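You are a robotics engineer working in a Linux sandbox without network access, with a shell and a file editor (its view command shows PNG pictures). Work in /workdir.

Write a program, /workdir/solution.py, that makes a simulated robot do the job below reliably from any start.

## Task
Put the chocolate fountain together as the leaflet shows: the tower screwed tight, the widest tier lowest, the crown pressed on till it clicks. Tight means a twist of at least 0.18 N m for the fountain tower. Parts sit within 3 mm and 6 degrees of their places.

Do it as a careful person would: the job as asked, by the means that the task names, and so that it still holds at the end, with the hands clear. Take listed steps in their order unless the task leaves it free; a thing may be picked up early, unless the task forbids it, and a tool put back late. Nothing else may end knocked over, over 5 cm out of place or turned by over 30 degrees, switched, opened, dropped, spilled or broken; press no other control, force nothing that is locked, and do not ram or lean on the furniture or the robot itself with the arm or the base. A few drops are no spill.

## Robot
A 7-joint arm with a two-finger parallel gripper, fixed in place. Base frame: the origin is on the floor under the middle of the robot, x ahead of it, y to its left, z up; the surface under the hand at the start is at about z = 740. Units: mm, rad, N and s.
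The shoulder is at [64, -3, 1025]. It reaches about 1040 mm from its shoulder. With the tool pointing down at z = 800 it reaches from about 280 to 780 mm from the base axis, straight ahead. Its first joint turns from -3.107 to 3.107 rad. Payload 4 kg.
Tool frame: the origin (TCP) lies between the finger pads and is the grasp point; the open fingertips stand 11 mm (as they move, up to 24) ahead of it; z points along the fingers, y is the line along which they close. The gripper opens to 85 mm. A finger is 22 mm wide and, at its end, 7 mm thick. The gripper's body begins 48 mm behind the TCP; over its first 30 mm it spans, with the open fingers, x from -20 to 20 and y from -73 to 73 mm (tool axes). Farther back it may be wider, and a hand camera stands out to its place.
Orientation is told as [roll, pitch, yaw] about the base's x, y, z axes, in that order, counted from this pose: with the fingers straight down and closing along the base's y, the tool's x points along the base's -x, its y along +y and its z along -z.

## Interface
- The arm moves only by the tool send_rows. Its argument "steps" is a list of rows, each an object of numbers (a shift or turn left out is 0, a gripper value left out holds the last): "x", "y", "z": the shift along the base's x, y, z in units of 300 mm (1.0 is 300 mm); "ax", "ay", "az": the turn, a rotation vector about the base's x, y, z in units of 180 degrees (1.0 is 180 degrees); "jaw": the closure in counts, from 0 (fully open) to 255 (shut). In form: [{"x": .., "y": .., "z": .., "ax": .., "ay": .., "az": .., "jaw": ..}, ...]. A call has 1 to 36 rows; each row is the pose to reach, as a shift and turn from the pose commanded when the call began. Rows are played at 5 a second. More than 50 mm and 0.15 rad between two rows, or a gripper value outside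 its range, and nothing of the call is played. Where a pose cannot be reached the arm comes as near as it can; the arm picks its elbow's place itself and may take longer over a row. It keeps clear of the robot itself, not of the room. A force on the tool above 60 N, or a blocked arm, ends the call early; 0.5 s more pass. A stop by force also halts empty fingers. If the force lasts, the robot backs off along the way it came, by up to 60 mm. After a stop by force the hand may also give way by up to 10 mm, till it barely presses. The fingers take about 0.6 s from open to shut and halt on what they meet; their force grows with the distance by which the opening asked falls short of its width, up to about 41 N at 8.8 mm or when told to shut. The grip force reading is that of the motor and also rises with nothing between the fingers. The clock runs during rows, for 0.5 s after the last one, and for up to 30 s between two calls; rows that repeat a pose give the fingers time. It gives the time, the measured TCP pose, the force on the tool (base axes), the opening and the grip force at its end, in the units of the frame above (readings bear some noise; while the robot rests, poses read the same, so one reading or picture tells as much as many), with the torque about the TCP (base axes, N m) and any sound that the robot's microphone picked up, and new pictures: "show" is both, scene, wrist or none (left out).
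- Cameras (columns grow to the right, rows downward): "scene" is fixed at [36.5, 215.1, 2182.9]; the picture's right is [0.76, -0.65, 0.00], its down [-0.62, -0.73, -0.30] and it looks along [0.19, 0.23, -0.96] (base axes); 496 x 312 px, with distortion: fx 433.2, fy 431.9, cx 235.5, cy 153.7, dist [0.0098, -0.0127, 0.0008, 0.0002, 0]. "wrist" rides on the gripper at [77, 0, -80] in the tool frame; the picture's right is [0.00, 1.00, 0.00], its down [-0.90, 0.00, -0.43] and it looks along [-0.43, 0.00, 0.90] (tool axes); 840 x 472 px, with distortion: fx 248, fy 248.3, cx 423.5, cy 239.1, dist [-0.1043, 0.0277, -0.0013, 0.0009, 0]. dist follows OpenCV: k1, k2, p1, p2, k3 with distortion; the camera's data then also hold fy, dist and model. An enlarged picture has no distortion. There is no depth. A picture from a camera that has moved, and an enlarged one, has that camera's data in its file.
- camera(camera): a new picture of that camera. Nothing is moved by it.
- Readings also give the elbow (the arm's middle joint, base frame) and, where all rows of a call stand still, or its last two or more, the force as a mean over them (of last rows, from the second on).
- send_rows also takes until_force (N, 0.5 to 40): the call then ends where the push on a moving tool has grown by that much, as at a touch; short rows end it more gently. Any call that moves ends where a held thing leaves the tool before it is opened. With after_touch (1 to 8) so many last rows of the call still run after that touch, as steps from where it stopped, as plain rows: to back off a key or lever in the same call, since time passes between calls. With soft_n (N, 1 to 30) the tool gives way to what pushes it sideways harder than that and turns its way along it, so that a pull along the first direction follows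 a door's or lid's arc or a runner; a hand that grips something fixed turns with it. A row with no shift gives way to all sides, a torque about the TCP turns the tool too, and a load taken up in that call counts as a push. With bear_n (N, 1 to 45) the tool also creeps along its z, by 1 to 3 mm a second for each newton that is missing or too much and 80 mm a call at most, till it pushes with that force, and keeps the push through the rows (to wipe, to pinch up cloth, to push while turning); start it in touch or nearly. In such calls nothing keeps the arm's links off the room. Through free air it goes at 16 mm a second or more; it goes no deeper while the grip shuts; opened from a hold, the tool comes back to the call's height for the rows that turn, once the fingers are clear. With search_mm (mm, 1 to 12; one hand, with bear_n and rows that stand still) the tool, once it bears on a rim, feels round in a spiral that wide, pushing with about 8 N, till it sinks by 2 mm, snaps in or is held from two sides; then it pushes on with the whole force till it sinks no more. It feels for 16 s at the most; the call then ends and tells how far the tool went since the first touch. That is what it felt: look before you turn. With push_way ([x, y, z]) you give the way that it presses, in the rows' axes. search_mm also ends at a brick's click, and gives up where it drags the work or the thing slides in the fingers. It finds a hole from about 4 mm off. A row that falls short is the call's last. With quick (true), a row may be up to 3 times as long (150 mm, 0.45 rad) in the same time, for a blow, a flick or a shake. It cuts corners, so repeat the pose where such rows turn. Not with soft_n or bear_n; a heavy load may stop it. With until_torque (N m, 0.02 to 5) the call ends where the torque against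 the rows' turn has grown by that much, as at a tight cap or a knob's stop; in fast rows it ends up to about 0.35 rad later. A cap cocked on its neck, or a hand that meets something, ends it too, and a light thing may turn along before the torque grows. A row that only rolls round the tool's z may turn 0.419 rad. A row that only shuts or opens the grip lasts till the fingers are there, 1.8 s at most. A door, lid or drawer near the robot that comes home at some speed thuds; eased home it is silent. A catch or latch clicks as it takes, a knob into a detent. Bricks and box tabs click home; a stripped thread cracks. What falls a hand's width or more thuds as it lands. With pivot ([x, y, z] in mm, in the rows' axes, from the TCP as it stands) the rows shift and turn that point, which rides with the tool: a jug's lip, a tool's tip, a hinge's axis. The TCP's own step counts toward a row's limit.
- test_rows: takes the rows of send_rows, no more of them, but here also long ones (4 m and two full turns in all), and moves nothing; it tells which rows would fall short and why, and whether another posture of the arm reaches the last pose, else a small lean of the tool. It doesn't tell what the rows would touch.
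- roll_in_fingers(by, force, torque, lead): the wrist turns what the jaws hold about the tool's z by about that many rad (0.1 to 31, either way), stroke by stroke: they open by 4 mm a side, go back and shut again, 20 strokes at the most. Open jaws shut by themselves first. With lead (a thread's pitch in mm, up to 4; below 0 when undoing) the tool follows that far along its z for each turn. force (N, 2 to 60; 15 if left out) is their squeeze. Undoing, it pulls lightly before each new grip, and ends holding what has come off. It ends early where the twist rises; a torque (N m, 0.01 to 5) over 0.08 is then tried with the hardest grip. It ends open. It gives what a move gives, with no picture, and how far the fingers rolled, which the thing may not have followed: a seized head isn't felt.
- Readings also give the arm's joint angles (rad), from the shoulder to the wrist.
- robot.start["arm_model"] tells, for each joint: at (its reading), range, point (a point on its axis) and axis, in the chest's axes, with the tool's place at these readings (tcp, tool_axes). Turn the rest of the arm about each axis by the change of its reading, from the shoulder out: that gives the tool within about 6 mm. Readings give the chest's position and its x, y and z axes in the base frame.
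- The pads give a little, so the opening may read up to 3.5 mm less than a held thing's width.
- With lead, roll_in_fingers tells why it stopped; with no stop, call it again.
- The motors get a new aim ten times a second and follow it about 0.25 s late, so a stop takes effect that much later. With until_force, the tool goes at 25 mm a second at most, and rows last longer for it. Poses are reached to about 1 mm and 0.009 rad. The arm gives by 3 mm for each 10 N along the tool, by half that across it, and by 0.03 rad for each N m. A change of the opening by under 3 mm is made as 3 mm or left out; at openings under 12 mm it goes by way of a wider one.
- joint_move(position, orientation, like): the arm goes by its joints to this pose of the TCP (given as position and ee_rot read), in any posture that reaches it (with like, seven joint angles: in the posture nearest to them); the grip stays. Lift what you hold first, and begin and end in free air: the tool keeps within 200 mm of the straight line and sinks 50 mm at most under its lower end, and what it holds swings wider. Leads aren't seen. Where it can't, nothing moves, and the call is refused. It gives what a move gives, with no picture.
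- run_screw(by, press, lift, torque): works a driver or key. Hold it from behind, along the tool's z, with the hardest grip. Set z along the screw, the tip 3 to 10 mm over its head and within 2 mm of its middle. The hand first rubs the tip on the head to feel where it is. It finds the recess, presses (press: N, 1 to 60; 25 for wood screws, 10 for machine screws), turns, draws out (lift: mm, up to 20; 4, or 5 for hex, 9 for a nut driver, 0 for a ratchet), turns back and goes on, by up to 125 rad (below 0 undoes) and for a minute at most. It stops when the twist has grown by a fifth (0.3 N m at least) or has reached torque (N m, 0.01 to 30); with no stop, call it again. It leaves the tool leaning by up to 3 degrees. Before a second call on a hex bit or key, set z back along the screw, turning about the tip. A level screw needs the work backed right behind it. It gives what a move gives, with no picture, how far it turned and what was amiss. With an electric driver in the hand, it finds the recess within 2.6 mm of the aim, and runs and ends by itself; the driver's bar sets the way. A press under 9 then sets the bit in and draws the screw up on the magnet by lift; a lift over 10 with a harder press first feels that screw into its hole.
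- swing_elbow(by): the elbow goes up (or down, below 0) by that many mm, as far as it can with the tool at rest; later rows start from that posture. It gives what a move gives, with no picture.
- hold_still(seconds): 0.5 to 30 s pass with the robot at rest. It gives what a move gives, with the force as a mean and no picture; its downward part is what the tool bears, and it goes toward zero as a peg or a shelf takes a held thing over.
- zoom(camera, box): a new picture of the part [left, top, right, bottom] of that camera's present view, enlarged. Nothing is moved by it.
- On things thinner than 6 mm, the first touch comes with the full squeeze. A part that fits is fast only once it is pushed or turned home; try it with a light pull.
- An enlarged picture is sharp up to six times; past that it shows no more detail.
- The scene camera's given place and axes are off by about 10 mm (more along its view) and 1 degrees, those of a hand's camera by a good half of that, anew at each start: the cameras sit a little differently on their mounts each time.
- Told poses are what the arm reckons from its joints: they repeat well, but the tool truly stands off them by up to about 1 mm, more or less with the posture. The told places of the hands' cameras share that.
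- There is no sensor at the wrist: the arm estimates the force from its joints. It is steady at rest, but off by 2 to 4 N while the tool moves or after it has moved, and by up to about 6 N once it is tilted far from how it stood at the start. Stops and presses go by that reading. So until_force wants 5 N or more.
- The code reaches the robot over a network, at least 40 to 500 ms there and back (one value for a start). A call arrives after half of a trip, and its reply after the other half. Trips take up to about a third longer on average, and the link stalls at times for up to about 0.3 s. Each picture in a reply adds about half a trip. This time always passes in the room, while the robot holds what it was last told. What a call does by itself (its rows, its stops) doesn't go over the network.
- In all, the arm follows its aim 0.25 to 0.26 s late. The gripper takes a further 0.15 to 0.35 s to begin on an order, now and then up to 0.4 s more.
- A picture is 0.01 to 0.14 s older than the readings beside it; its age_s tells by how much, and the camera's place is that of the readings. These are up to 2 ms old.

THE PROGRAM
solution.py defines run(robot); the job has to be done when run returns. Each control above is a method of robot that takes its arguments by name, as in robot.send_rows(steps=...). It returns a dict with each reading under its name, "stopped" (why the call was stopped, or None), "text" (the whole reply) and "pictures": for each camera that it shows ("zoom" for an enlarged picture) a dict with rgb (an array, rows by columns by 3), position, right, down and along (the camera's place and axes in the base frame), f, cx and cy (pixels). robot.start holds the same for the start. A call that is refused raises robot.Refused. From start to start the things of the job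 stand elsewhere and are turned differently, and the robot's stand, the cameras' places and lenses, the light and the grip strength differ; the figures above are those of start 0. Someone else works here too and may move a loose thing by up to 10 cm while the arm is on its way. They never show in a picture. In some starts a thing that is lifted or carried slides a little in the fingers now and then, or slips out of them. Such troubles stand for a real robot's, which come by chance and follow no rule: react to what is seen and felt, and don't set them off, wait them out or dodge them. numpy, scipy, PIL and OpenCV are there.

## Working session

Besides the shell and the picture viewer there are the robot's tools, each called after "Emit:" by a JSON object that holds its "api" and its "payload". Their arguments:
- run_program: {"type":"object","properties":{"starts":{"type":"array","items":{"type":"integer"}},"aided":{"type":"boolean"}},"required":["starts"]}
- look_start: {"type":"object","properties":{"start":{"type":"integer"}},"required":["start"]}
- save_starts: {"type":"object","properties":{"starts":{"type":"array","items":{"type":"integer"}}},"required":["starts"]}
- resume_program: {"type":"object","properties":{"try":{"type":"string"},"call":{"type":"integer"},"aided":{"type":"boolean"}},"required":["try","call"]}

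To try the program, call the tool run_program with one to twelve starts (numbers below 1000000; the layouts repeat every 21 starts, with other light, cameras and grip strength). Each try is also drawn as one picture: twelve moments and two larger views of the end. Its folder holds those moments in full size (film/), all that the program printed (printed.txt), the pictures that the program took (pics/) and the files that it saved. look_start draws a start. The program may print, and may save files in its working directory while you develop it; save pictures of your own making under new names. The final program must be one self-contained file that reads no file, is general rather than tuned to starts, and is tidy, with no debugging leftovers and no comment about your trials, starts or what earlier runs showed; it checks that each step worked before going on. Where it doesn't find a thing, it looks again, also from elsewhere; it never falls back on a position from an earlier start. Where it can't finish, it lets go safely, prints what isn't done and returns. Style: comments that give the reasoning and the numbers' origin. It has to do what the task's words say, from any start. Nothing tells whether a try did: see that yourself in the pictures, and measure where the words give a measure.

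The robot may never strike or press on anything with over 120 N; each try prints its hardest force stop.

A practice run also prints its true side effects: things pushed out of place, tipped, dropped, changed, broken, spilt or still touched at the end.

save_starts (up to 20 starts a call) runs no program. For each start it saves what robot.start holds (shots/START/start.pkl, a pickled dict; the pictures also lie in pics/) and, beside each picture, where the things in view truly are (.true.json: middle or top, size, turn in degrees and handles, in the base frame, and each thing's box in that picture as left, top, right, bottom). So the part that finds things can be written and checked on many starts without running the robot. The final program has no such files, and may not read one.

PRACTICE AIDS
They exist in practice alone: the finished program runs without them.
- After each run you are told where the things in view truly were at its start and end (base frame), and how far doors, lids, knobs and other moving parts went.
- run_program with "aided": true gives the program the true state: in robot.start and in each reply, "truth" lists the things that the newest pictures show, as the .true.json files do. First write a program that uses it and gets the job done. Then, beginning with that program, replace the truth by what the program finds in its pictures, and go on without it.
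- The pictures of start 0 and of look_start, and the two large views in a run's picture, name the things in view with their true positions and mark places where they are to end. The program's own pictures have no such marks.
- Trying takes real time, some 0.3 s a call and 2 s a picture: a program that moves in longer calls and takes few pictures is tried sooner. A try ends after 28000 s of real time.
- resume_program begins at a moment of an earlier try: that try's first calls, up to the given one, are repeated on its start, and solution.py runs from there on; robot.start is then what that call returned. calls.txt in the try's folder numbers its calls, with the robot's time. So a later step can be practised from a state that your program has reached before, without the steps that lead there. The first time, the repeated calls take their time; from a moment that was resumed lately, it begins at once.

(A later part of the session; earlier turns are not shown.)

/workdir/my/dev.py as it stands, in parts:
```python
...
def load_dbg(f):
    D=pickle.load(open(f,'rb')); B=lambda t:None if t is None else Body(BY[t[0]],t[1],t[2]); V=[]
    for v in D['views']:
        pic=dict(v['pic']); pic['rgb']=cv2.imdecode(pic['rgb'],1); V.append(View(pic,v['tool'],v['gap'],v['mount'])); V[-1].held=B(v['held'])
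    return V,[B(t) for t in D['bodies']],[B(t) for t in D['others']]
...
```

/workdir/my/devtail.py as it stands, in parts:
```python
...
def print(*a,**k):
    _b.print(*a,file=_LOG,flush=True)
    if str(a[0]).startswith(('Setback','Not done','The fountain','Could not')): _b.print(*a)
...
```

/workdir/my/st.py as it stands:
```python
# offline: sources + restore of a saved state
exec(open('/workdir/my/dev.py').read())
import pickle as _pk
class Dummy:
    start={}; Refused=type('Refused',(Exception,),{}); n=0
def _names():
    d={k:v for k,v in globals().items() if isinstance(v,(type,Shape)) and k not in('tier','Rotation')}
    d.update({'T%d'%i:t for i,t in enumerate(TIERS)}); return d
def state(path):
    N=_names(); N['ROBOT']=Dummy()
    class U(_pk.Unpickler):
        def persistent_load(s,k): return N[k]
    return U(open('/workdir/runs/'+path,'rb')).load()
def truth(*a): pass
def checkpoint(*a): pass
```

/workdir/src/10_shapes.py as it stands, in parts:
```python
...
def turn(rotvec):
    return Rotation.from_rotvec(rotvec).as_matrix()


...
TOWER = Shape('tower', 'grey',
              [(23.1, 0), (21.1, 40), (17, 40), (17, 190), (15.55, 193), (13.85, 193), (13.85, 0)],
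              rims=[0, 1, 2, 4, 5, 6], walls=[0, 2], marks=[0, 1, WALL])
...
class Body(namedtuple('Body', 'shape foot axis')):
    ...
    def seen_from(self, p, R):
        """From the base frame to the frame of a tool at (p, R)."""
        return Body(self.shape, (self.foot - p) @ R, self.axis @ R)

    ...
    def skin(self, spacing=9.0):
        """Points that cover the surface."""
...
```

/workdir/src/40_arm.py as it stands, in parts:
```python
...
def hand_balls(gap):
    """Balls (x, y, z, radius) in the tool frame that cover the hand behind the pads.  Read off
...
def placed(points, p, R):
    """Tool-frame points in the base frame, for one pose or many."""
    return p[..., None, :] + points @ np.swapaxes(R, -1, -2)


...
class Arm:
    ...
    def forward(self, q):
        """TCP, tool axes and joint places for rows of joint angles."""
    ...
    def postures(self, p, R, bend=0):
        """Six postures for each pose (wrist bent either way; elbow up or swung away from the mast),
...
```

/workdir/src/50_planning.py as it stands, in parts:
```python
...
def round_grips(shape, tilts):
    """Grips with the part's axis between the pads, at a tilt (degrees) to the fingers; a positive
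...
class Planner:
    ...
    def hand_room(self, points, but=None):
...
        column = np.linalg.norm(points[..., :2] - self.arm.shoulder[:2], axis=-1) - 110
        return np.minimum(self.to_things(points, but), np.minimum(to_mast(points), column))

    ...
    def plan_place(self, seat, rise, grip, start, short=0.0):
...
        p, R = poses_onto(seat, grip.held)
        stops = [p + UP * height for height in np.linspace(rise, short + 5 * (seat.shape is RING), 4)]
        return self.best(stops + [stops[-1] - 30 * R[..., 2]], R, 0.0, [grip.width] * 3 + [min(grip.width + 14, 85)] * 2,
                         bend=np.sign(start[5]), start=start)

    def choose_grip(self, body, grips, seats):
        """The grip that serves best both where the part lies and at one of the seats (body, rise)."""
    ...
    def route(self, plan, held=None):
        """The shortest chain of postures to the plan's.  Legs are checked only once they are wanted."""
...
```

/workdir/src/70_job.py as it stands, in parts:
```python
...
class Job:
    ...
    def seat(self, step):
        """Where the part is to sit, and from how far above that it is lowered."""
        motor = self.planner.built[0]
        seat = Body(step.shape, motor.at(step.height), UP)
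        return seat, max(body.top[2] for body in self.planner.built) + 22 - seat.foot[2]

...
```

View /workdir/my/m.png

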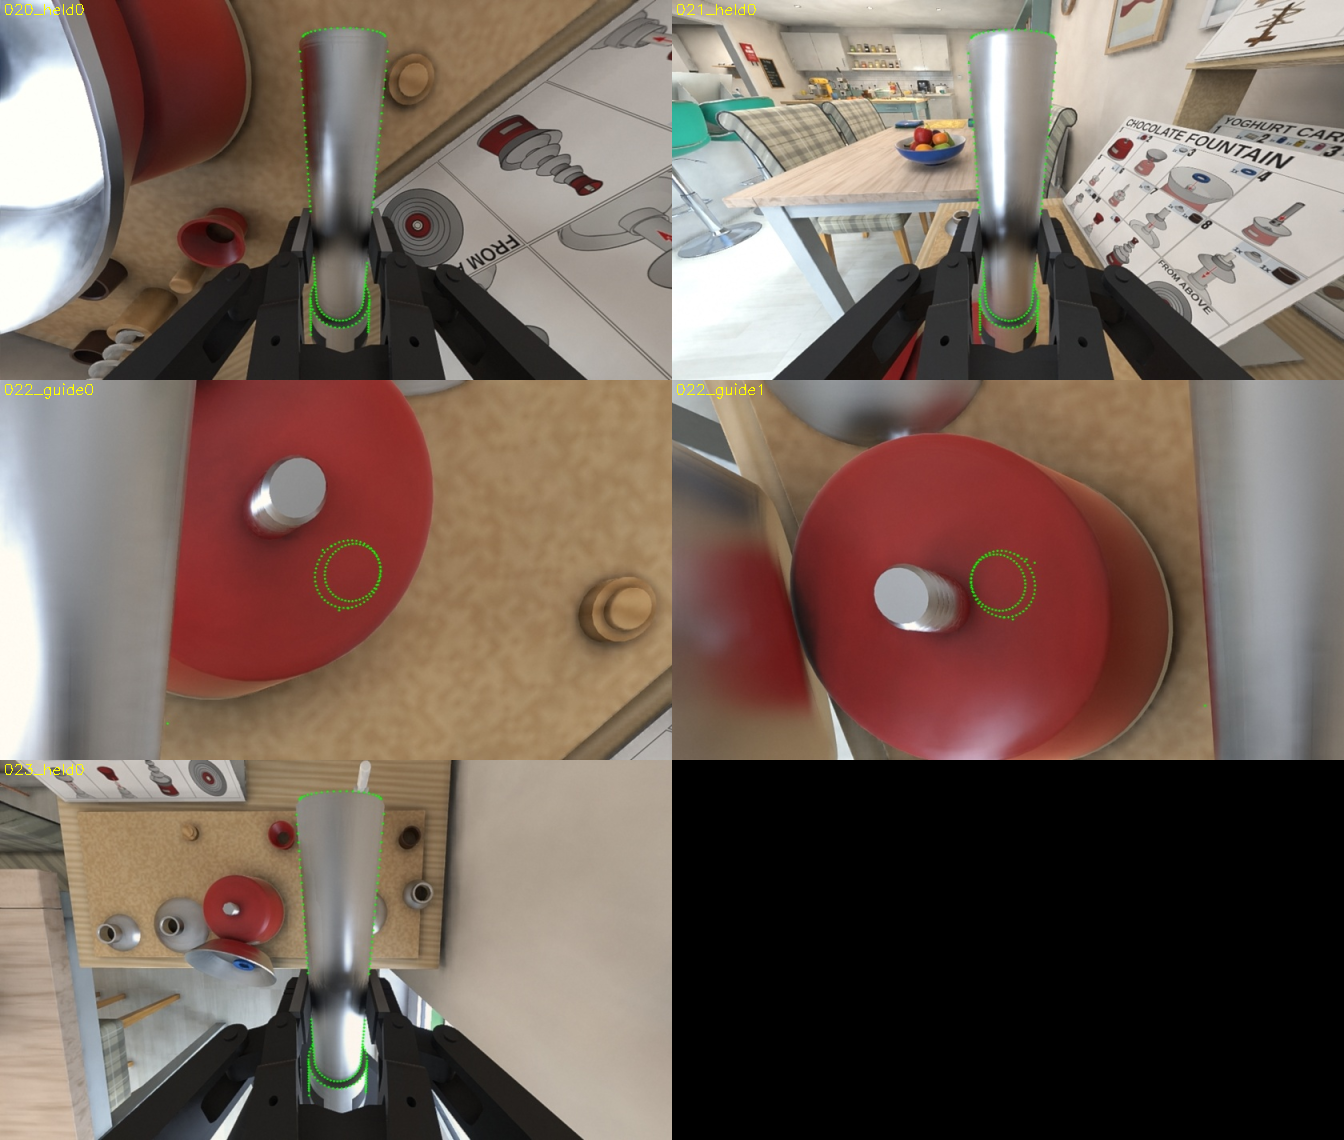

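```bash
cd /workdir && cat > my/t15.py <<'E'
exec(open('/workdir/my/st.py').read())
def tele(arm,q):
    arm.q=np.array(q); (arm.p,),(arm.R,),_=arm.forward(arm.q)
job=state('028_start16/state_096.pkl'); pl,arm=job.planner,job.arm
step=job.steps[0]; seat,rise=job.seat(step); body=[b for b in pl.loose if b.shape is TOWER][0]
cost,(grip,op,plan)=pl.choose_grip(body,list(round_grips(TOWER,step.tilts)),[(seat,rise)])
V,B,O=load_dbg('runs/028_start16/dbg/020_held.pkl'); p,R=V[0].tool; grip=grip._replace(held=B[0].seen_from(p,R))
q,c,_=arm.postures(p[None],R[None]); tele(arm,q[np.abs(q[:,0]-plan.q).sum(1).argmin(),0]); arm.gap=32.9
pl.loose=[b for b in pl.loose if b is not body]
place=pl.plan_place(seat,rise,grip,arm.q,3); r=pl.route(place,grip.held); print(arm.q,r,np.abs(np.diff([arm.q]+list(r),axis=0)).sum(0))
print('end',place.p,load_dbg('runs/028_start16/dbg/021_held.pkl')[0][0].tool[0])
def clear(p,R):
    balls=hand_balls(arm.gap); h=(pl.hand_room(placed(balls[:,:3],p,R))-balls[:,3]); t=pl.hand_room(placed(grip.held.skin(10),p,R))
    return h.min(-1),t.min(-1)
q0=arm.q
for qe in r:
    for end in np.linspace(q0,qe,int(np.abs(qe-q0).max()/0.8)+2)[1:]:
        P,RR,_=arm.forward(np.linspace(q0,end,11)); print('leg',P[0],P[-1])
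        print('  joint',*clear(P,RR))
        s=np.linspace(0,1,11)[:,None]; P2=P[0]+s*(P[-1]-P[0]); R2=turn(s*Rotation.from_matrix(RR[-1]@RR[0].T).as_rotvec())@RR[0]
        print('  cart ',*clear(P2,R2),'dev',np.linalg.norm(P-P2,axis=1).max())
        q0=end
E
python3 my/t15.py
```

```text
[ 1.13  1.23  0.    0.38 -0.04  1.48  2.07] [[ 0.58  0.68  0.    1.6  -1.49  1.67  2.28]
 [ 0.58  0.95  0.    1.66 -1.47  1.64  2.61]] [0.55 0.83 0.   1.28 1.49 0.22 0.55]
end [ 280.26  512.05 1000.7 ] [ 280.4   511.68 1000.22]
leg [358.47 662.96 841.09] [260.91 559.82 945.36]
  joint [22.41  8.03 -2.9  -7.72 -7.97  9.42 11.92 23.1  38.07 54.65 70.5 ] [-17.71  -2.45  14.31   3.89  -1.46  -1.62  -1.65  -1.46  -2.03  -2.     6.88]
  cart  [22.41 12.12  1.85  3.4   9.12 20.77 33.56 41.37 50.26 60.86 70.5 ] [-17.71  -1.06  16.06   5.39  -0.98  -1.04  -1.21  -1.38  -1.86  -0.77   6.88] dev 25.376181306051276
leg [260.91 559.82 945.36] [ 280.25  512.63 1150.9 ]
  joint [ 70.5   70.6   92.63  93.14  93.09  94.23 120.52 110.44  97.7   85.93  75.15] [  6.88  11.84  22.27  41.01  60.53  82.27 101.54 110.7  110.86 125.54 128.02]
  cart  [ 70.5   90.54  90.38  92.89  93.   107.9  107.2   95.6   86.37  79.54  75.15] [  6.88  19.57  28.51  44.83  62.9   82.72 102.72 110.7  110.7  126.02 128.02] dev 21.876682105205393
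leg [ 280.25  512.63 1150.9 ] [ 280.29  512.67 1000.77]
  joint [75.15 74.73 74.4  74.16 74.02 73.98 74.03 74.17 74.4  74.73 61.92] [128.02 127.01 126.52 110.7  110.7  110.   100.7   85.7   70.7   55.71  40.81]
  cart  [75.15 75.15 75.15 75.15 75.15 75.15 75.15 75.15 75.15 75.15 61.92] [128.02 128.02 128.02 110.74 110.74 110.   100.74  85.75  70.76  55.78  40.81] dev 6.156190909475689
```

```bash
cd /workdir && wc -l src/*.py && cat src/00*.py src/10_shapes.py
```

```text
  248 src/10_shapes.py
  239 src/20_vision.py
  277 src/30_finding.py
  188 src/40_arm.py
  234 src/50_planning.py
  151 src/60_scout.py
  423 src/70_job.py
 1760 total
"""Puts the chocolate fountain together in the leaflet's order.

Every part is a body of revolution, so one model does for all of them: its cross-section.
The wrist camera finds a part by fitting that model to the edges in enlarged pictures, and a
planner picks a grip and a way that keep the hand clear of all else.  Each part is looked at
just before it is gripped, measured again in the fingers, and checked in its seat.
Units are mm, rad and N; places are in the base frame unless a name says otherwise.
"""
import itertools
from collections import namedtuple

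import cv2
import numpy as np
from scipy.optimize import least_squares
from scipy.sparse.csgraph import dijkstra
from scipy.spatial.transform import Rotation

UP = np.array([0.0, 0.0, 1.0])
TABLE_Z = 740.0                     # told with the task
BOARD_Z = TABLE_Z + 12.0            # the parts are laid out on a board 800 x 340 x 12
BOARD_HALF = np.array([400.0, 170.0])
TABLE_HALF = np.array([458.0, 270.0])       # about the table's size, as deep as parts may have rolled
WALL_GAP = 5.0                              # a wall may rise this far beyond the table's end
STAND_OFF = 60.0                            # a part is looked at from this far before it is gripped


class Trouble(Exception):
    """A step went wrong in a way that a fresh look and another try may mend."""


class NoWay(Trouble):
    """There is no safe way to a pose; the arm is still in free air."""


def unit(v):
    v = np.asarray(v, float)
    return v / np.maximum(np.linalg.norm(v, axis=-1, keepdims=True), 1e-12)


def turn(rotvec):
    return Rotation.from_rotvec(rotvec).as_matrix()


def angle(a, b):
    return float(np.arccos(np.clip(np.dot(a, b), -1, 1)))


def heading(azimuth):
    return np.stack([np.cos(azimuth), np.sin(azimuth), np.zeros_like(azimuth)], -1)


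def turn_onto(a, b):
    """The least turn that takes direction a to direction b."""
    n = np.cross(a, b)
    return turn(angle(a, b) * (unit(n) if np.linalg.norm(n) > 1e-9 else across(a)[0]))


def across(axis):
    """Two unit vectors square to the axis and to each other."""
    e = unit(np.cross(axis, [1.0, 0, 0] if abs(axis[0]) < 0.9 else [0, 1.0, 0]))
    return e, np.cross(axis, e)


# ------------------------------------------------------------------------------- the parts

NEAR = 110        # distances to a part are told up to here: the wrist's radius and a margin
WALL = 100


class Shape:
    """A body of revolution.  section: its (radius, height) corners, outside upward;
    rims: the corners that show as sharp circles; walls: the sides that show an outline; marks: the
    edges (a rim, or WALL + a wall) that tell it from its like, or one of its ends from the other."""

    def __init__(self, name, colour, section, rims, walls, marks=()):
        self.name, self.colour, self.marks = name, colour, marks or rims[:1]
        self.section = np.array(section, float)
        self.rims, self.walls = rims, walls
        self.radius, self.height = self.section.max(0)
        self.size = np.hypot(self.radius, self.height / 2)
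        # Signed distance to the section on a 1 mm grid, for clearances.
        r, z = np.meshgrid(np.arange(0, self.radius + NEAR + 1), np.arange(-NEAR, self.height + NEAR + 1), indexing='ij')
        p = np.stack([r, z], -1)[:, :, None]
        a, d = self.section, np.roll(self.section, -1, 0) - self.section
        t = np.clip(((p - a) * d).sum(-1) / (d * d).sum(-1), 0, 1)
        gaps = np.linalg.norm(p - a - t[..., None] * d, axis=-1)
        gaps[..., (a[:, 0] == 0) & (d[:, 0] == 0)] = np.inf       # the axis is no surface
        s = (p[..., 1] + 1e-3 - a[:, 1]) / np.where(d[:, 1] == 0, 1e-9, d[:, 1])
        inside = ((s > 0) & (s <= 1) & (a[:, 0] + s * d[:, 0] > p[..., 0] + 1e-3)).sum(-1) % 2
        self.field = (gaps.min(-1) * (1 - 2 * inside)).astype(np.float32)


def tier_shape(name, radius, height):
    """A domed skirt under a collar; the bore and the collar are alike on all tiers."""
    neck = height - 14.5
    return Shape(name, 'grey',
                 [(radius, 0), (0.55 * radius + 11, 0.62 * neck), (22.2, neck), (22.2, height), (18.7, height),
                  (17.5, height - 1.3), (17.5, height - 17.3), (21, height - 18), (radius - 2.5, 0)],
                 rims=[0, 2, 3, 5, 6], walls=[2])


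# The sections were measured in enlarged pictures of the parts, to about 0.3 mm.
MOTOR = Shape('motor', 'red',
              [(77.5, 0), (77.7, 16), (67.8, 77.8), (60, 82), (12, 85), (12, 105), (10, 108.3), (0, 108.3), (0, 0)],
              rims=[1, 2, 5, 6], walls=[1, 4])
BOWL = Shape('bowl', 'grey', [(66, 0), (92, 42), (89.5, 42), (63.4, 4.2), (12.4, 4), (12.5, 0)],
             rims=[1, 3, 4, 5], walls=[0])
RING = Shape('sealing ring', 'blue', [(24, 0), (24, 6), (14, 6), (12.5, 4.8), (12.5, 1.2), (14, 0)],
             rims=[1, 0, 3, 4], walls=[])
TOWER = Shape('tower', 'grey',
              [(23.1, 0), (21.1, 40), (17, 40), (17, 190), (15.55, 193), (13.85, 193), (13.85, 0)],
              rims=[0, 1, 2, 4, 5, 6], walls=[0, 2], marks=[0, 1, WALL])
AUGER = Shape('auger', 'grey',
              [(5, 0), (11, 8), (11, 160), (5, 163), (7, 168), (7, 201), (6, 202), (0, 202), (0, 0)],
              rims=[5], walls=[1, 4], marks=[5, WALL + 4])
SLEEVE = Shape('spacer sleeve', 'dark', [(21, 0), (21, 22), (17.5, 22), (17.5, 0)],
               rims=[0, 1, 2, 3], walls=[0], marks=[1, WALL])
CROWN = Shape('crown', 'red',
              [(21.4, 0), (21.4, 12), (29, 28), (26, 28), (13.5, 12.2), (16.8, 12), (16.8, 1.3), (18, 0)],
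              rims=[2, 0, 3, 4, 6], walls=[0, 1])
TIERS = [tier_shape('widest tier', 68, 36), tier_shape('wide tier', 57, 34),
         tier_shape('narrow tier', 46, 32), tier_shape('narrowest tier', 35, 30)]
# What is built onto the board: a cup for the auger, a peg, and a stand for the ring.
HOLDER = Shape('holder', None, [(22, 0), (22, 40), (12.5, 40), (12.5, 0)], rims=[0, 1, 2], walls=[0])
PEG = Shape('peg', None, [(11, 0), (11, 30), (0, 30), (0, 0)], rims=[0, 1], walls=[0])
STAND = Shape('stand', None, [(18, 0), (18, 8), (11, 8), (11, 14), (0, 14), (0, 0)], rims=[3], walls=[])
FIXTURES = {HOLDER: (234, 115), PEG: (149, 114), STAND: (-136, 120)}      # in the board's own frame


class Body(namedtuple('Body', 'shape foot axis')):
    """A shape at a place: foot is the middle of its lower end, axis points to its upper end."""

    def at(self, height):
        return self.foot + height * self.axis

    @property
    def middle(self):
        return self.at(self.shape.height / 2)

    @property
    def top(self):
        return self.at(self.shape.height)

    def moved(self, p, R):
        """From the tool's frame to the base frame, with the tool at (p, R)."""
        return Body(self.shape, p + R @ self.foot, R @ self.axis)

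    def seen_from(self, p, R):
        """From the base frame to the frame of a tool at (p, R)."""
        return Body(self.shape, (self.foot - p) @ R, self.axis @ R)

    def lowest(self):
        r, z = self.shape.section.T
        return self.foot[2] + (z * self.axis[2] - r * np.hypot(*self.axis[:2])).min()

    def distance(self, points):
        """Signed distance from the points to the surface, told up to NEAR."""
        d = points - self.foot
        z = d @ self.axis
        r = np.sqrt(np.maximum((d * d).sum(-1) - z * z, 0))
        field = self.shape.field
        return field[np.minimum(r + 0.5, len(field) - 1).astype(int),
                     np.clip(z + NEAR + 0.5, 0, field.shape[1] - 1).astype(int)]

    def skin(self, spacing=9.0):
        """Points that cover the surface."""
        e, f = across(self.axis)
        points = []
        for a, b in zip(self.shape.section, np.roll(self.shape.section, -1, 0)):
            for r, z in np.linspace(a, b, int(np.linalg.norm(b - a) / spacing) + 1, endpoint=False):
                t = np.linspace(0, 2 * np.pi, int(2 * np.pi * r / spacing) + 1, endpoint=False)
                points.append(self.at(z) + r * (np.outer(np.cos(t), e) + np.outer(np.sin(t), f)))
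        return np.vstack(points)

    def hides(self, points, eye):
        """Which points have this body between them and the eye: rays against its cones."""
        o, d = points - self.foot, unit(eye - points)
        oz, dz = (o @ self.axis)[:, None], (d @ self.axis)[:, None]
        r0, z0 = self.shape.section.T
        dr, dh = (np.roll(self.shape.section, -1, 0) - self.shape.section).T
        dh = np.where(dh == 0, 1e-3, dh)
        m, n = r0 + dr / dh * (oz - z0), dr / dh * dz
        a = 1 - dz * dz - n * n
        b = (o * d).sum(1)[:, None] - oz * dz - m * n
        disc = b * b - a * ((o * o).sum(1)[:, None] - oz * oz - m * m)
        hit = np.zeros(a.shape, bool)
        for sign in (-1, 1):
            t = (sign * np.sqrt(np.maximum(disc, 0)) - b) / np.where(np.abs(a) < 1e-12, 1e-12, a)
            part = (oz + t * dz - z0) / dh
            hit |= (disc > 1e-6) & (t > 1.0) & (part >= 0) & (part <= 1)
        return hit.any(1)

    def outline(self, eye, count=48):
        """The edges that face the eye: points, their tangents and which edge each is on."""
        section, d = self.shape.section, eye - self.foot
        eye_z = d @ self.axis
        eye_r = np.linalg.norm(d - eye_z * self.axis)
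        e = unit(d - eye_z * self.axis) if eye_r > 1e-6 else across(self.axis)[0]
        f = np.cross(self.axis, e)
        spacing = 2 * np.pi * max(self.shape.radius, self.shape.height / 4) / count
        points, tangents, lifts, labels = [], [], [], []
        for i in self.shape.rims:
            r, z = section[i]
            t = np.linspace(0, 2 * np.pi, max(int(2 * np.pi * r / spacing), count // 2), endpoint=False)
            out = np.outer(np.cos(t), e) + np.outer(np.sin(t), f)
            points.append(self.at(z) + r * out)
            tangents.append(np.cross(self.axis, out))
            lifts.append(0 * out)
            labels += [i] * len(t)
        for i in self.shape.walls:
            (r0, z0), (r1, z1) = section[i], section[i + 1]
            cos = (r0 + (r1 - r0) / (z1 - z0) * (eye_z - z0)) / max(eye_r, 1e-6)
            if abs(cos) > 0.97:
                continue
            n = max(int((z1 - z0) / spacing), 3)
            s = (np.arange(n)[:, None] + 0.5) / n
            for sign in (-1, 1):
                out = cos * e + sign * np.sqrt(1 - cos * cos) * f
                a, b = self.at(z0) + r0 * out, self.at(z1) + r1 * out
                points.append(a + s * (b - a))
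                tangents.append(np.tile(unit(b - a), (n, 1)))
                lifts.append(np.tile(0.05 * out, (n, 1)))      # lest a wall hide its own outline
                labels += [WALL + i] * n
        points, tangents, lifts = np.vstack(points), np.vstack(tangents), np.vstack(lifts)
        seen = ~self.hides(points + lifts, eye)
        return points[seen], tangents[seen], np.array(labels)[seen]


# -------------------------------------------------------------------------------- the hand

CAMERA_AT = np.array([77.0, 0.0, -80.0])                       # told with the task
CAMERA_AXES = unit([[0, 1, 0], [-0.902, 0, -0.432], [-0.432, 0, 0.902]])   # right, down, along


def tip_ahead(gap):
    """The fingertips swing on 57 mm links: 11 mm ahead of the TCP when open, 24 when shut."""
    return 11 + 0.93 * (np.sqrt(57.2 ** 2 - (gap / 2 - 4.9) ** 2) - 43.1)


def finger_boxes(gap):
    """(low, high) corners in the tool frame of what the wrist camera sees of the hand."""
    tip, y = tip_ahead(gap), gap / 2
    boxes = [([-20, -42, -100], [20, 42, -54])]
    for x, y0, y1, z0, z1 in ((11, y + 0.5, y + 7, tip - 38, tip - 0.5), (11, y + 0.5, y + 12, tip - 45, tip - 6),
                              (19, y + 2, y + 14, tip - 56, tip - 43), (19, 8 + y / 2, y + 14, tip - 90, tip - 56),
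                              (13, y + 8, y + 33, tip - 62, tip - 40), (13, y + 20, y + 44, tip - 95, tip - 54)):
        boxes += [([-x, y0, z0], [x, y1, z1]), ([-x, -y1, z0], [x, -y0, z1])]
    return np.array(boxes, float)cat: 'src/00*.py': No such file or directory
```

```bash
cd /workdir && cat src/40_arm.py src/50_planning.py
```

```text
# --------------------------------------------------------------------------------- the arm

REST = np.diag([-1.0, 1.0, -1.0])      # the tool's axes at roll = pitch = yaw = 0
WRIST_BACK = 310.0                     # from the TCP to the sixth joint, as in the arm's model


def tool_axes(z, x):
    """Tool orientations with the fingers along z and the camera as far as may be toward x."""
    z = unit(z)
    y = unit(np.cross(z, x))
    return np.stack([np.cross(y, z), y, z], -1)


def leaning(azimuth, tilt):
    """The fingers lean from straight down toward the azimuth; the camera is on the upper side."""
    out = heading(azimuth)
    return tool_axes(out * np.sin(tilt) - UP * np.cos(tilt), out * np.cos(tilt) + UP * np.sin(tilt))


def pad_points(gap):
    """The corners and edges of the finger pads, in the tool frame."""
    tip = tip_ahead(gap)
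    return np.array([(x, side * (gap / 2 + y), tip - z) for x in (-11, 0, 11) for side in (-1, 1)
                     for y, z in ((0, 0), (7.5, 0), (0, 12), (12.5, 7), (12.5, 20), (0, 26), (12.5, 33))])


def hand_balls(gap):
    """Balls (x, y, z, radius) in the tool frame that cover the hand behind the pads.  Read off
    pictures of the hand from two sides, with the fingers open, half shut and shut."""
    tip, y = tip_ahead(gap), gap / 2
    knuckle, elbow = np.array([y + 24, tip - 47]), np.array([57 + gap / 14, -62 - gap / 4])
    balls = []
    for side in (-1, 1):
        for a, b, xs, r in (([y + 7, tip - 42], knuckle, (-6, 6), 8), (knuckle, elbow, (-6, 6), 8),
                            ([y + 7, tip - 45], [13, -78], (-13, 13), 7)):
            balls += [(x, side * b_y, b_z, r) for x in xs for b_y, b_z in np.linspace(a, b, 4)]
        balls += [(x, side * 14, -56, 8) for x in (-12, 0, 12)] + [(0, side * 14, -70, 21), (0, side * 30, -86, 21)]
    balls += [(x, 0, -56, 8) for x in (-12, 0, 12)]
    balls += [(27 * np.cos(t), 27 * np.sin(t), -110, 13) for t in np.arange(8) * np.pi / 4]
    balls += [(0, 0, -z, 40) for z in range(130, 250, 28)] + [(0, 0, -272, 50), (0, 0, -WRIST_BACK, 66)]
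    balls += [(-43, 0, -93, 17), (-43, 0, -108, 17)]                        # cable box
    balls += [(79, 0, -98, 19), (62, 0, -104, 10), (48, 0, -110, 10)]       # camera and its stalk
    balls += [(x, y, -152, 18) for x in (42, 62) for y in (-34, -11, 11, 34)]   # the wrist's own housing
    return np.array(balls, float)


def placed(points, p, R):
    """Tool-frame points in the base frame, for one pose or many."""
    return p[..., None, :] + points @ np.swapaxes(R, -1, -2)


LINK_RADII = np.array([55.0, 62, 56, 52, 50, 50])


def link_centres(elbow, wrist):
    """Where the balls stand that cover the upper arm's end, the elbow and the forearm."""
    return np.stack([0.75 * elbow] + [elbow + s * (wrist - elbow) for s in (0, 0.2, 0.4, 0.6, 0.8)], -2)


def to_mast(points):
    """Distance to the robot's own mast and the head on it, as triangulated from scene pictures."""
    return np.minimum(np.linalg.norm(points[..., :2] - [-60, 175], axis=-1) - 35,
                      np.linalg.norm(points - [-40, 190, 1540], axis=-1) - 115)


class Arm:
    """The robot's readings, kinematics and plain moves."""

    def __init__(self, robot):
        self.robot = robot
        model, chest = robot.start['arm_model'], np.array(robot.start['chest position'])
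        self.zero, self.points, self.axes = np.array(model['at']), model['point'] + chest, unit(model['axis'])
        self.tcp, self.tool = model['tcp'] + chest, Rotation.from_matrix(np.transpose(model['tool_axes'])).as_matrix()
        self.limits = np.array(model['range'])
        upright = self.forward(np.zeros(7))[2][0]
        self.shoulder = np.r_[upright[0, :2], upright[1, 2]]
        self.upper, self.fore = upright[3, 2] - upright[1, 2], upright[5, 2] - upright[3, 2]
        self.mount, self.heard = np.zeros(6), ''
        self.note(robot.start)

    def note(self, reply):
        self.reply = reply
        self.p = np.array(reply['position'], float)
        self.R = Rotation.from_euler('xyz', reply['ee_rot']).as_matrix() @ REST
        self.q, self.gap = np.array(reply['joint angles']), reply['finger_gap']
        self.heard += str(reply.get('heard', ''))
        if reply.get('heard') or (reply.get('stopped') and 'the force o' not in reply['stopped']): log('  NOTE', reply['clock'], reply.get('heard'), reply['stopped'], self.p, self.gap)  # DEV
        return reply

    def forward(self, q):
        """TCP, tool axes and joint places for rows of joint angles."""
        q = np.atleast_2d(q)
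        R, shift, joints = np.eye(3)[None], np.zeros((len(q), 3)), []
        for i in range(7):
            joints.append(R @ self.points[i] + shift)
            R = R @ turn(np.outer(q[:, i] - self.zero[i], self.axes[i]))
            shift = joints[-1] - R @ self.points[i]
        return R @ self.tcp + shift, R @ self.tool, np.stack(joints, 1)

    def postures(self, p, R, bend=0):
        """Six postures for each pose (wrist bent either way; elbow up or swung away from the mast),
        their costs, and the balls round their links.  The cost grows near a joint's stop, near the
        mast and near a singularity: at all of these the arm would move its elbow unasked.
        bend: the sign that the sixth joint must have, if any."""
        wrist = p - WRIST_BACK * R[..., 2] - self.shoulder
        reach, out = np.linalg.norm(wrist, axis=-1), np.hypot(wrist[..., 0], wrist[..., 1])
        q4 = np.arccos(np.clip((reach ** 2 - self.upper ** 2 - self.fore ** 2) / (2 * self.upper * self.fore), -1, 1))
        postures = []
        for q3 in (0.0, -0.55, -1.1):
            aside = np.arcsin(np.clip(-self.fore * np.sin(q4) * np.sin(q3) / out, -1, 1))
            q1 = np.arctan2(wrist[..., 1], wrist[..., 0]) - aside
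            q2 = (np.arctan2(out * np.cos(aside), wrist[..., 2])
                  - np.arctan2(self.fore * np.sin(q4) * np.cos(q3), self.upper + self.fore * np.cos(q4)))
            forearm = (turn(np.outer(q1, UP)) @ turn(np.outer(q2, [0, 1, 0])) @ turn(-q3 * UP)
                       @ turn(np.outer(q4, [0, 1, 0])))
            W = np.swapaxes(forearm, -1, -2) @ R * [-1, -1, 1]
            postures += [np.stack([q1, q2, q3 + 0 * q1, q4, -np.arctan2(s * W[..., 1, 2], s * W[..., 0, 2]),
                                   s * np.arccos(np.clip(W[..., 2, 2], -1, 1)),
                                   -np.arctan2(s * W[..., 2, 1], -s * W[..., 2, 0])], -1) for s in (1, -1)]
        q = np.array(postures)
        elbow = self.upper * (heading(q[..., 0]) * np.sin(q[..., 1:2]) + UP * np.cos(q[..., 1:2]))
        links = self.shoulder + link_centres(elbow, wrist)
        mast = (to_mast(links) - LINK_RADII).min(-1)
        room = np.minimum(q - self.limits[:, 0], self.limits[:, 1] - q).min(-1)
        cost = (8 * np.maximum(0.3 - room, 0) + 8 * np.maximum(0.45 - np.abs(q[..., 5]), 0) - 0.5 * q[..., 2]
                + 8 * np.maximum(0.55 - q4, 0) + 0.02 * np.maximum(280 - out, 0) + 0.05 * np.maximum(40 - mast, 0))
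        usable = (room > 0.07) & (q4 > 0.25) & (np.abs(q[..., 5]) > 0.2) & (out > 200) & (mast > 12)
        return q, np.where(usable & (bend * q[..., 5] >= 0), cost, np.inf), links

    def rows(self, poses, gap=None, **options):
        """Plays poses (p, R) as rows.  Rows count from the pose last commanded, which differs from
        the measured one only by the arm's sag; so counting from the measured pose cancels that."""
        steps = []
        for p, R in poses:
            values = np.r_[(p - self.p) / 300, Rotation.from_matrix(R @ self.R.T).as_rotvec() / np.pi]
            steps.append(dict(zip(('x', 'y', 'z', 'ax', 'ay', 'az'), values.tolist())))
            if gap is not None:
                steps[-1]['jaw'] = int(np.clip(round((85 - gap) / 0.335), 0, 255))   # 0.335 mm a count
        return self.note(self.robot.send_rows(steps=steps, **options))

    def line(self, p, R=None, stride=30.0, **options):
        """Goes straight to a pose, stride mm to a row; tells whether the call was stopped."""
        R = self.R if R is None else R
        spin = Rotation.from_matrix(R @ self.R.T).as_rotvec()
        n = int(min(max(np.linalg.norm(p - self.p) / stride, np.linalg.norm(spin) / 0.1), 35)) + 1
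        poses = [(self.p + s * (p - self.p), turn(s * spin) @ self.R) for s in np.arange(1, n + 1) / n]
        return bool(self.rows(poses, **options)['stopped'])

    def set_gap(self, gap):
        self.rows([(self.p, self.R)], gap=gap)

    def swing(self, q, pose=None):
        """Goes to a posture along the straight line in joint space, which the planner has checked;
        in short legs, so that the arm keeps to it.  pose: where the TCP is to end exactly."""
        for end in np.linspace(self.q, q, int(np.abs(q - self.q).max() / 0.8) + 2)[1:]:
            (p,), (R,), _ = self.forward(end)
            if pose is not None and np.allclose(end, q):
                p, R = pose
            try:
                self.note(self.robot.joint_move(position=p.tolist(), like=end.tolist(),
                                                orientation=Rotation.from_matrix(R @ REST).as_euler('xyz').tolist()))
            except self.robot.Refused as refusal:
                log('REFUSED', self.q, end, refusal)  # DEV
                raise NoWay('the arm refused a move: %s' % refusal) from None
            if self.reply['stopped'] or np.abs(self.q - end).max() > 0.3: log('  SWING', end, self.q, self.reply['stopped'])  # DEV
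            if self.reply['stopped'] or np.linalg.norm(self.p - p) > 25 or np.abs(self.q - end).max() > 0.5:
                raise Trouble('the arm fell short on its way (%s)' % self.reply['stopped'])

    def look(self, points=None, margin=10.0):
        """An enlarged wrist picture that takes in the points; without any, the whole view."""
        box = [0, 0, 840, 472]
        if points is not None:
            # The told lens: f = 248 px and barrel distortion; the box is given in its picture.
            c = ((points - self.p) @ self.R - CAMERA_AT - self.mount[:3]) @ CAMERA_AXES.T
            xy = np.clip(c[:, :2] / np.maximum(c[:, 2:], 20), [-1.9, -1.1], [1.9, 1.1])
            r2 = np.minimum((xy * xy).sum(1, keepdims=True), 3)
            uv = [423.5, 239.1] + 248 * xy * (1 - 0.1043 * r2 + 0.0277 * r2 * r2)
            half = (uv.max(0) - uv.min(0)) / 2 + 248 * margin / max(c[:, 2].mean(), 50)
            half = np.array([420, 236]) * np.clip((half / [420, 236]).max(), 1 / 6, 1)
            middle = np.clip((uv.max(0) + uv.min(0)) / 2, half, [840, 472] - half)
            box = np.round(np.r_[middle - half, middle + half]).astype(int).tolist()
        picture = self.robot.zoom(camera='wrist', box=box)['pictures']['zoom']
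        # The arm may have settled a little since the last reading; the picture has its present pose.
        self.R = Rotation.from_matrix(np.transpose([picture[k] for k in ('right', 'down', 'along')]) @ CAMERA_AXES).as_matrix()
        self.p = picture['position'] - self.R @ CAMERA_AT
        return View(picture, (self.p, self.R), self.gap, self.mount)


# -------------------------------------------------------------------------------- planning

# held: the part in the tool's frame; width: what the fingers close on.
Grip = namedtuple('Grip', 'held width cost')
Plan = namedtuple('Plan', 'cost p R q')
HAND_MARGIN, LINK_MARGIN = 28.0, 10.0      # kept clear on the way; joint moves stray by less

# Where a part may be gripped round its axis: from, to (heights), the width there, and the lowest
# height that a fingertip may have without touching the skirt or what the part is set on.
BANDS = {RING: [(0, 6, 48, -3)], SLEEVE: [(0, 22, 42, 2.5)], CROWN: [(20, 28, 58, 3)],
         AUGER: [(180, 202, 14, 182)], TOWER: [(h - 20, h + 20, 34, 0) for h in (100, 75, 125, 150, 170)],
         **{tier: [(tier.height - 14.5, tier.height, 44.4, tier.height - 13.5)] for tier in TIERS}}


def round_grips(shape, tilts):
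    """Grips with the part's axis between the pads, at a tilt (degrees) to the fingers; a positive
    tilt has the camera on the part's upper side."""
    for rank, (low, high, width, floor) in enumerate(BANDS[shape]):
        for tilt, depth, extra in itertools.product(np.radians(tilts), (11, 6), (0, 4)):
            sin, cos = np.sin(tilt), np.cos(tilt)
            height = max((low + high) / 2, floor + 11 * abs(sin) + depth * cos) + extra
            # The longer the line of contact, the less the part can swivel between the pads.
            along = np.linspace(low, high, 21) - height
            share = np.mean((np.abs(along * sin) < 11) & (-along * cos < depth))
            if share > 0.2 and (depth == 11 or abs(sin) > 0.7) and (not extra or high - low < 30):
                axis = np.array([sin, 0, -cos])
                held = Body(shape, UP * (tip_ahead(width) - depth) - height * axis, axis)
                # The foot of a long part has to find its seat, so the camera had better see it.
                edges = View.planned(np.zeros(3), np.eye(3), width).edges_of(held)[0]
                blind = shape.height > 100 and not ((edges - held.foot) @ axis < 15).any()
                yield Grip(held, width, 2 * (1 - share) + 0.15 * rank + 0.7 * (depth < 11) + blind)


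def wall_grips():
    """The bowl is wider than the hand opens, so its wall is pinched, 22 mm down from the rim."""
    rim, down = np.array([91.0, 0, 41.2]), unit([-26.2, 0, -40.5])
    for swivel, side in itertools.product((0, -0.3, 0.3, -0.55, 0.55), (1, -1)):
        R = tool_axes(down, np.array([0, side, 0])) @ turn([0, swivel, 0])
        p = rim + (22 - 10 * abs(swivel)) * down - tip_ahead(4) * R[:, 2]
        yield Grip(Body(BOWL, np.zeros(3), UP).seen_from(p, R), 4.0, 2 * abs(swivel))


def poses_onto(body, held, count=36):
    """All round the body's axis: the tool poses at which the held part would be that body."""
    R = turn(np.outer(np.arange(count) * 2 * np.pi / count, body.axis)) @ turn_onto(held.axis, body.axis)
    return body.foot - R @ held.foot, R


def way_in(R):
    """The direction from which the open fingers come: as near to from above as their plane allows."""
    return unit(UP - R[..., 1] * R[..., 2, 1:2])


def penalty(clear, least, ample):
    return np.where(clear < least, np.inf, 2 * np.maximum((ample - clear) / (ample - least), 0) ** 2)


class Planner:
    """Knows where everything stands, and picks poses and ways that keep clear of it."""

    def __init__(self, arm):
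        self.arm, self.bench = arm, None
        self.loose, self.built = [], []
        self.perched = []           # a part on the stack that is not yet known to sit right
        self.surveyed = False

    def things(self, but=None):
        return [body for body in self.loose + self.built + self.perched + self.bench.fixtures() if body is not but]

    def shift_stack(self, shift):
        for bodies in (self.built, self.perched):
            bodies[:] = [body._replace(foot=body.foot + shift * [1, 1, 0]) for body in bodies]

    def to_room(self, points):
        """Distance to the leaflet and to the walls that may rise just beyond the table's ends."""
        if self.bench is None:
            return np.full(points.shape[:-1], np.inf)
        return np.minimum(WALL_GAP - self.bench.table.beyond(points)[..., 0], self.bench.to_leaflet(points))

    def to_things(self, points, but=None):
        """Distance to whatever is nearest.  Before the survey, nothing is taller than the auger."""
        clear = self.to_room(points)
        if not self.surveyed:
            return np.minimum(clear, points[..., 2] - BOARD_Z - AUGER.height)
        clear = np.minimum(clear, self.bench.to_floor(points))
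        for body in self.things(but):
            near = np.square(points - body.middle).sum(-1) < (body.shape.size + NEAR) ** 2
            if near.any():
                clear[near] = np.minimum(clear[near], body.distance(points[near]))
        return clear

    def hand_room(self, points, but=None):
        """The hand has to keep off the robot's mast and its column (110 mm in radius) too."""
        column = np.linalg.norm(points[..., :2] - self.arm.shoulder[:2], axis=-1) - 110
        return np.minimum(self.to_things(points, but), np.minimum(to_mast(points), column))

    def hand_cost(self, p, R, gap, but=None):
        """The pads may pass close by things; the rest of the hand is less well known."""
        balls = hand_balls(gap)
        pads = self.hand_room(placed(pad_points(gap), p, R), but).min(-1)
        rest = (self.hand_room(placed(balls[:, :3], p, R)) - balls[:, 3]).min(-1)
        return penalty(pads, 1.2, 6) + penalty(rest, 2, 22)

    def held_cost(self, p, R, held):
        return 0.0 if held is None else penalty(self.hand_room(placed(held.skin(20), p, R)).min(-1), 12, 20)

    def bend(self, held):
        """While it holds something, the arm will not swing its wrist through the straight."""
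        return 0 if held is None else np.sign(self.arm.q[5])

    def best(self, stops, R, extra=0.0, gaps=(85,), but=None, bend=0, start=None, travel=0.15):
        """The cheapest of many candidates.  Each is an orientation and a few stops along a straight
        move, all reached in one posture; the plan is for the first stop.  travel: the cost of a
        radian from the posture start, which is the present one unless given."""
        cost = 0
        for p in stops:
            q, more, links = self.arm.postures(p, R, bend)
            cost = np.maximum(cost, more + penalty((self.to_things(links) - LINK_RADII).min(-1), 15, 60))
            first = q if p is stops[0] else first
            cost[np.abs(q - first).max(-1) > 1.3] = np.inf
        cost = cost + travel * np.abs(first - (self.arm.q if start is None else start)).sum(-1)
        kind, cost = cost.argmin(0), cost.min(0) + extra
        for p, gap in zip(stops[::-1], (list(gaps) * len(stops))[len(stops) - 1::-1]):
            live = np.isfinite(cost)
            if live.any():
                cost[live] += self.hand_cost(p[live], R[live], gap, but) / len(stops) * 2
        i = cost.argmin()
        return Plan(cost[i], stops[0][i], R[i], first[kind[i], i])

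    def plan_pick(self, body, grip, opening, bend=0):
        p, R = poses_onto(body, grip.held)
        # The pads must close level enough not to scoop the part up, and the hand stays above it.
        extra = np.where((np.abs(R[:, 2, 1]) < 0.75) & (R[:, 2, 2] < 0.1), 1.5 * R[:, 2, 1] ** 2, np.inf)
        stops = [p + d * way_in(R) for d in (STAND_OFF, 25, 12, 0, 0)]
        return self.best(stops, R, extra, [opening] * 4 + [grip.width], body, bend)

    def plan_place(self, seat, rise, grip, start, short=0.0):
        """The part comes down onto its seat from rise mm above it.  The last (short) mm are left to
        the sense of touch; the ring, which is thinner than a fingertip, is always let go a little early."""
        p, R = poses_onto(seat, grip.held)
        stops = [p + UP * height for height in np.linspace(rise, short + 5 * (seat.shape is RING), 4)]
        return self.best(stops + [stops[-1] - 30 * R[..., 2]], R, 0.0, [grip.width] * 3 + [min(grip.width + 14, 85)] * 2,
                         bend=np.sign(start[5]), start=start)

    def choose_grip(self, body, grips, seats):
        """The grip that serves best both where the part lies and at one of the seats (body, rise)."""
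        best = np.inf, None
        for grip in sorted(grips, key=lambda g: g.cost):
            if grip.cost > best[0]:
                break
            for play, bend in itertools.product((18, 9), (1, -1)):
                pick = self.plan_pick(body, grip, grip.width + play, bend)
                cost = grip.cost + pick.cost + 1.2 * (play < 18)
                for seat, rise in seats if cost < best[0] else ():
                    total = cost + self.plan_place(seat, rise, grip, pick.q).cost
                    if total < best[0]:
                        best = total, (grip, grip.width + play, pick)
        return best

    def clearances(self, q, held):
        """For postures: the TCP, the tool's axes, and the clearance of the hand and of the links."""
        arm = self.arm
        p, R, joints = arm.forward(q)
        points = pad_points(arm.gap) if held is None else np.vstack([pad_points(arm.gap), held.skin(20)])
        balls = np.vstack([hand_balls(arm.gap), np.c_[points, np.zeros(len(points))]])
        links = arm.shoulder + link_centres(joints[:, 3] - arm.shoulder, joints[:, 5] - arm.shoulder)
        return (p, R, (self.hand_room(placed(balls[:, :3], p, R)) - balls[:, 3]).min(-1),
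                (np.minimum(self.to_things(links) - 15, to_mast(links)) - LINK_RADII).min(-1))

    def way_is_clear(self, start, end, held, first, last):
        """Checks the straight line between two postures.  The margins taper off toward the first
        and the last posture of a route, which may be close to things."""
        p, R, hand, links = self.clearances(np.linspace(start, end, int(np.abs(end - start).max() / 0.05) + 3), held)
        gone = np.r_[0, np.cumsum(np.linalg.norm(np.diff(p, axis=0), axis=1))]
        margin, least = HAND_MARGIN, LINK_MARGIN
        if first:
            margin, least = np.minimum(margin, hand[0] - 3 + 0.07 * gone), min(least, links[0] - 2)
        if last:
            margin, least = np.minimum(margin, hand[-1] - 3 + 0.07 * (gone[-1] - gone)), min(least, links[-1] - 2)
        upright = held is None or (R @ held.axis)[:, 2].min() > min((R @ held.axis)[[0, -1], 2]) - 0.5
        return (hand > margin).all() and links.min() > least and upright

    def waypoints(self, p, R, q, held, strays):
        """Clear postures round a pose: higher, further back, further in, turned straight out from
        the shoulder, and so many strays that are drawn at random."""
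        draw = np.random.default_rng(strays).standard_normal
        steps = np.array(list(itertools.product((0, 70, 150, 240, 330), (0, 70), (0, 120))))
        places = p + steps @ [UP, -R[:, 2], unit((self.arm.shoulder + [250, 250, 0] - p) * [1, 1, 0])]
        turned = leaning(np.arctan2(*(p - self.arm.shoulder)[1::-1]), 0.2)
        qs, cost, _ = self.arm.postures(
            np.vstack([places, places[8:], p + 150 * UP + 110 * draw((strays, 3))]),
            np.concatenate([[R] * 20 + [turned] * 12, turn(0.5 * draw((strays + 1, 3)))[1:] @ R]), self.bend(held))
        kind = (0.2 * cost + np.abs(qs - q).sum(-1)).argmin(0)
        qs = np.array([q] + [qs[k, i] for i, k in enumerate(kind) if np.isfinite(cost[k, i])])
        _, _, hand, links = self.clearances(qs, held)
        return list(qs[(hand > HAND_MARGIN) & (links > LINK_MARGIN)])

    def route(self, plan, held=None):
        """The shortest chain of postures to the plan's.  Legs are checked only once they are wanted."""
        arm = self.arm
        if self.way_is_clear(arm.q, plan.q, held, True, True):
            return [plan.q]
        for strays in (0, 40, 120):
            nodes = np.array([arm.q] + self.waypoints(arm.p, arm.R, arm.q, held, strays)
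                             + self.waypoints(*plan[1:], held, strays) + [plan.q])
            lengths = np.linalg.norm((nodes[:, None] - nodes) * [1, 1, 0.5, 1, 0.5, 0.5, 0.3], axis=-1) ** 1.2 + 0.25
            checked = set()
            for _ in range(250 + 5 * strays):
                before = dijkstra(lengths, indices=0, return_predecessors=True)[1]
                if before[-1] < 0:
                    break
                path = [len(nodes) - 1]
                while path[0]:
                    path.insert(0, before[path[0]])
                for leg in zip(path, path[1:]):
                    if leg not in checked and not self.way_is_clear(*nodes[list(leg)], held, leg[0] == 0, leg[1] == path[-1]):
                        lengths[leg] = np.inf
                        break
                    checked.add(leg)
                else:
                    if strays: log('  strays', strays, _)  # DEV
                    return nodes[path[1:]]
        raise NoWay('there is no clear way for the arm')

    def go(self, plan, held=None):
        if not np.isfinite(plan.cost):
            raise NoWay('the place is out of reach')
        *vias, end = self.route(plan, held)
        if held is not None and vias: log('  route', len(vias), np.abs(np.diff([self.arm.q] + vias + [end], axis=0)).sum(0))  # DEV
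        for q in vias:
            self.arm.swing(q)
        self.arm.swing(end, (plan.p, plan.R))
```

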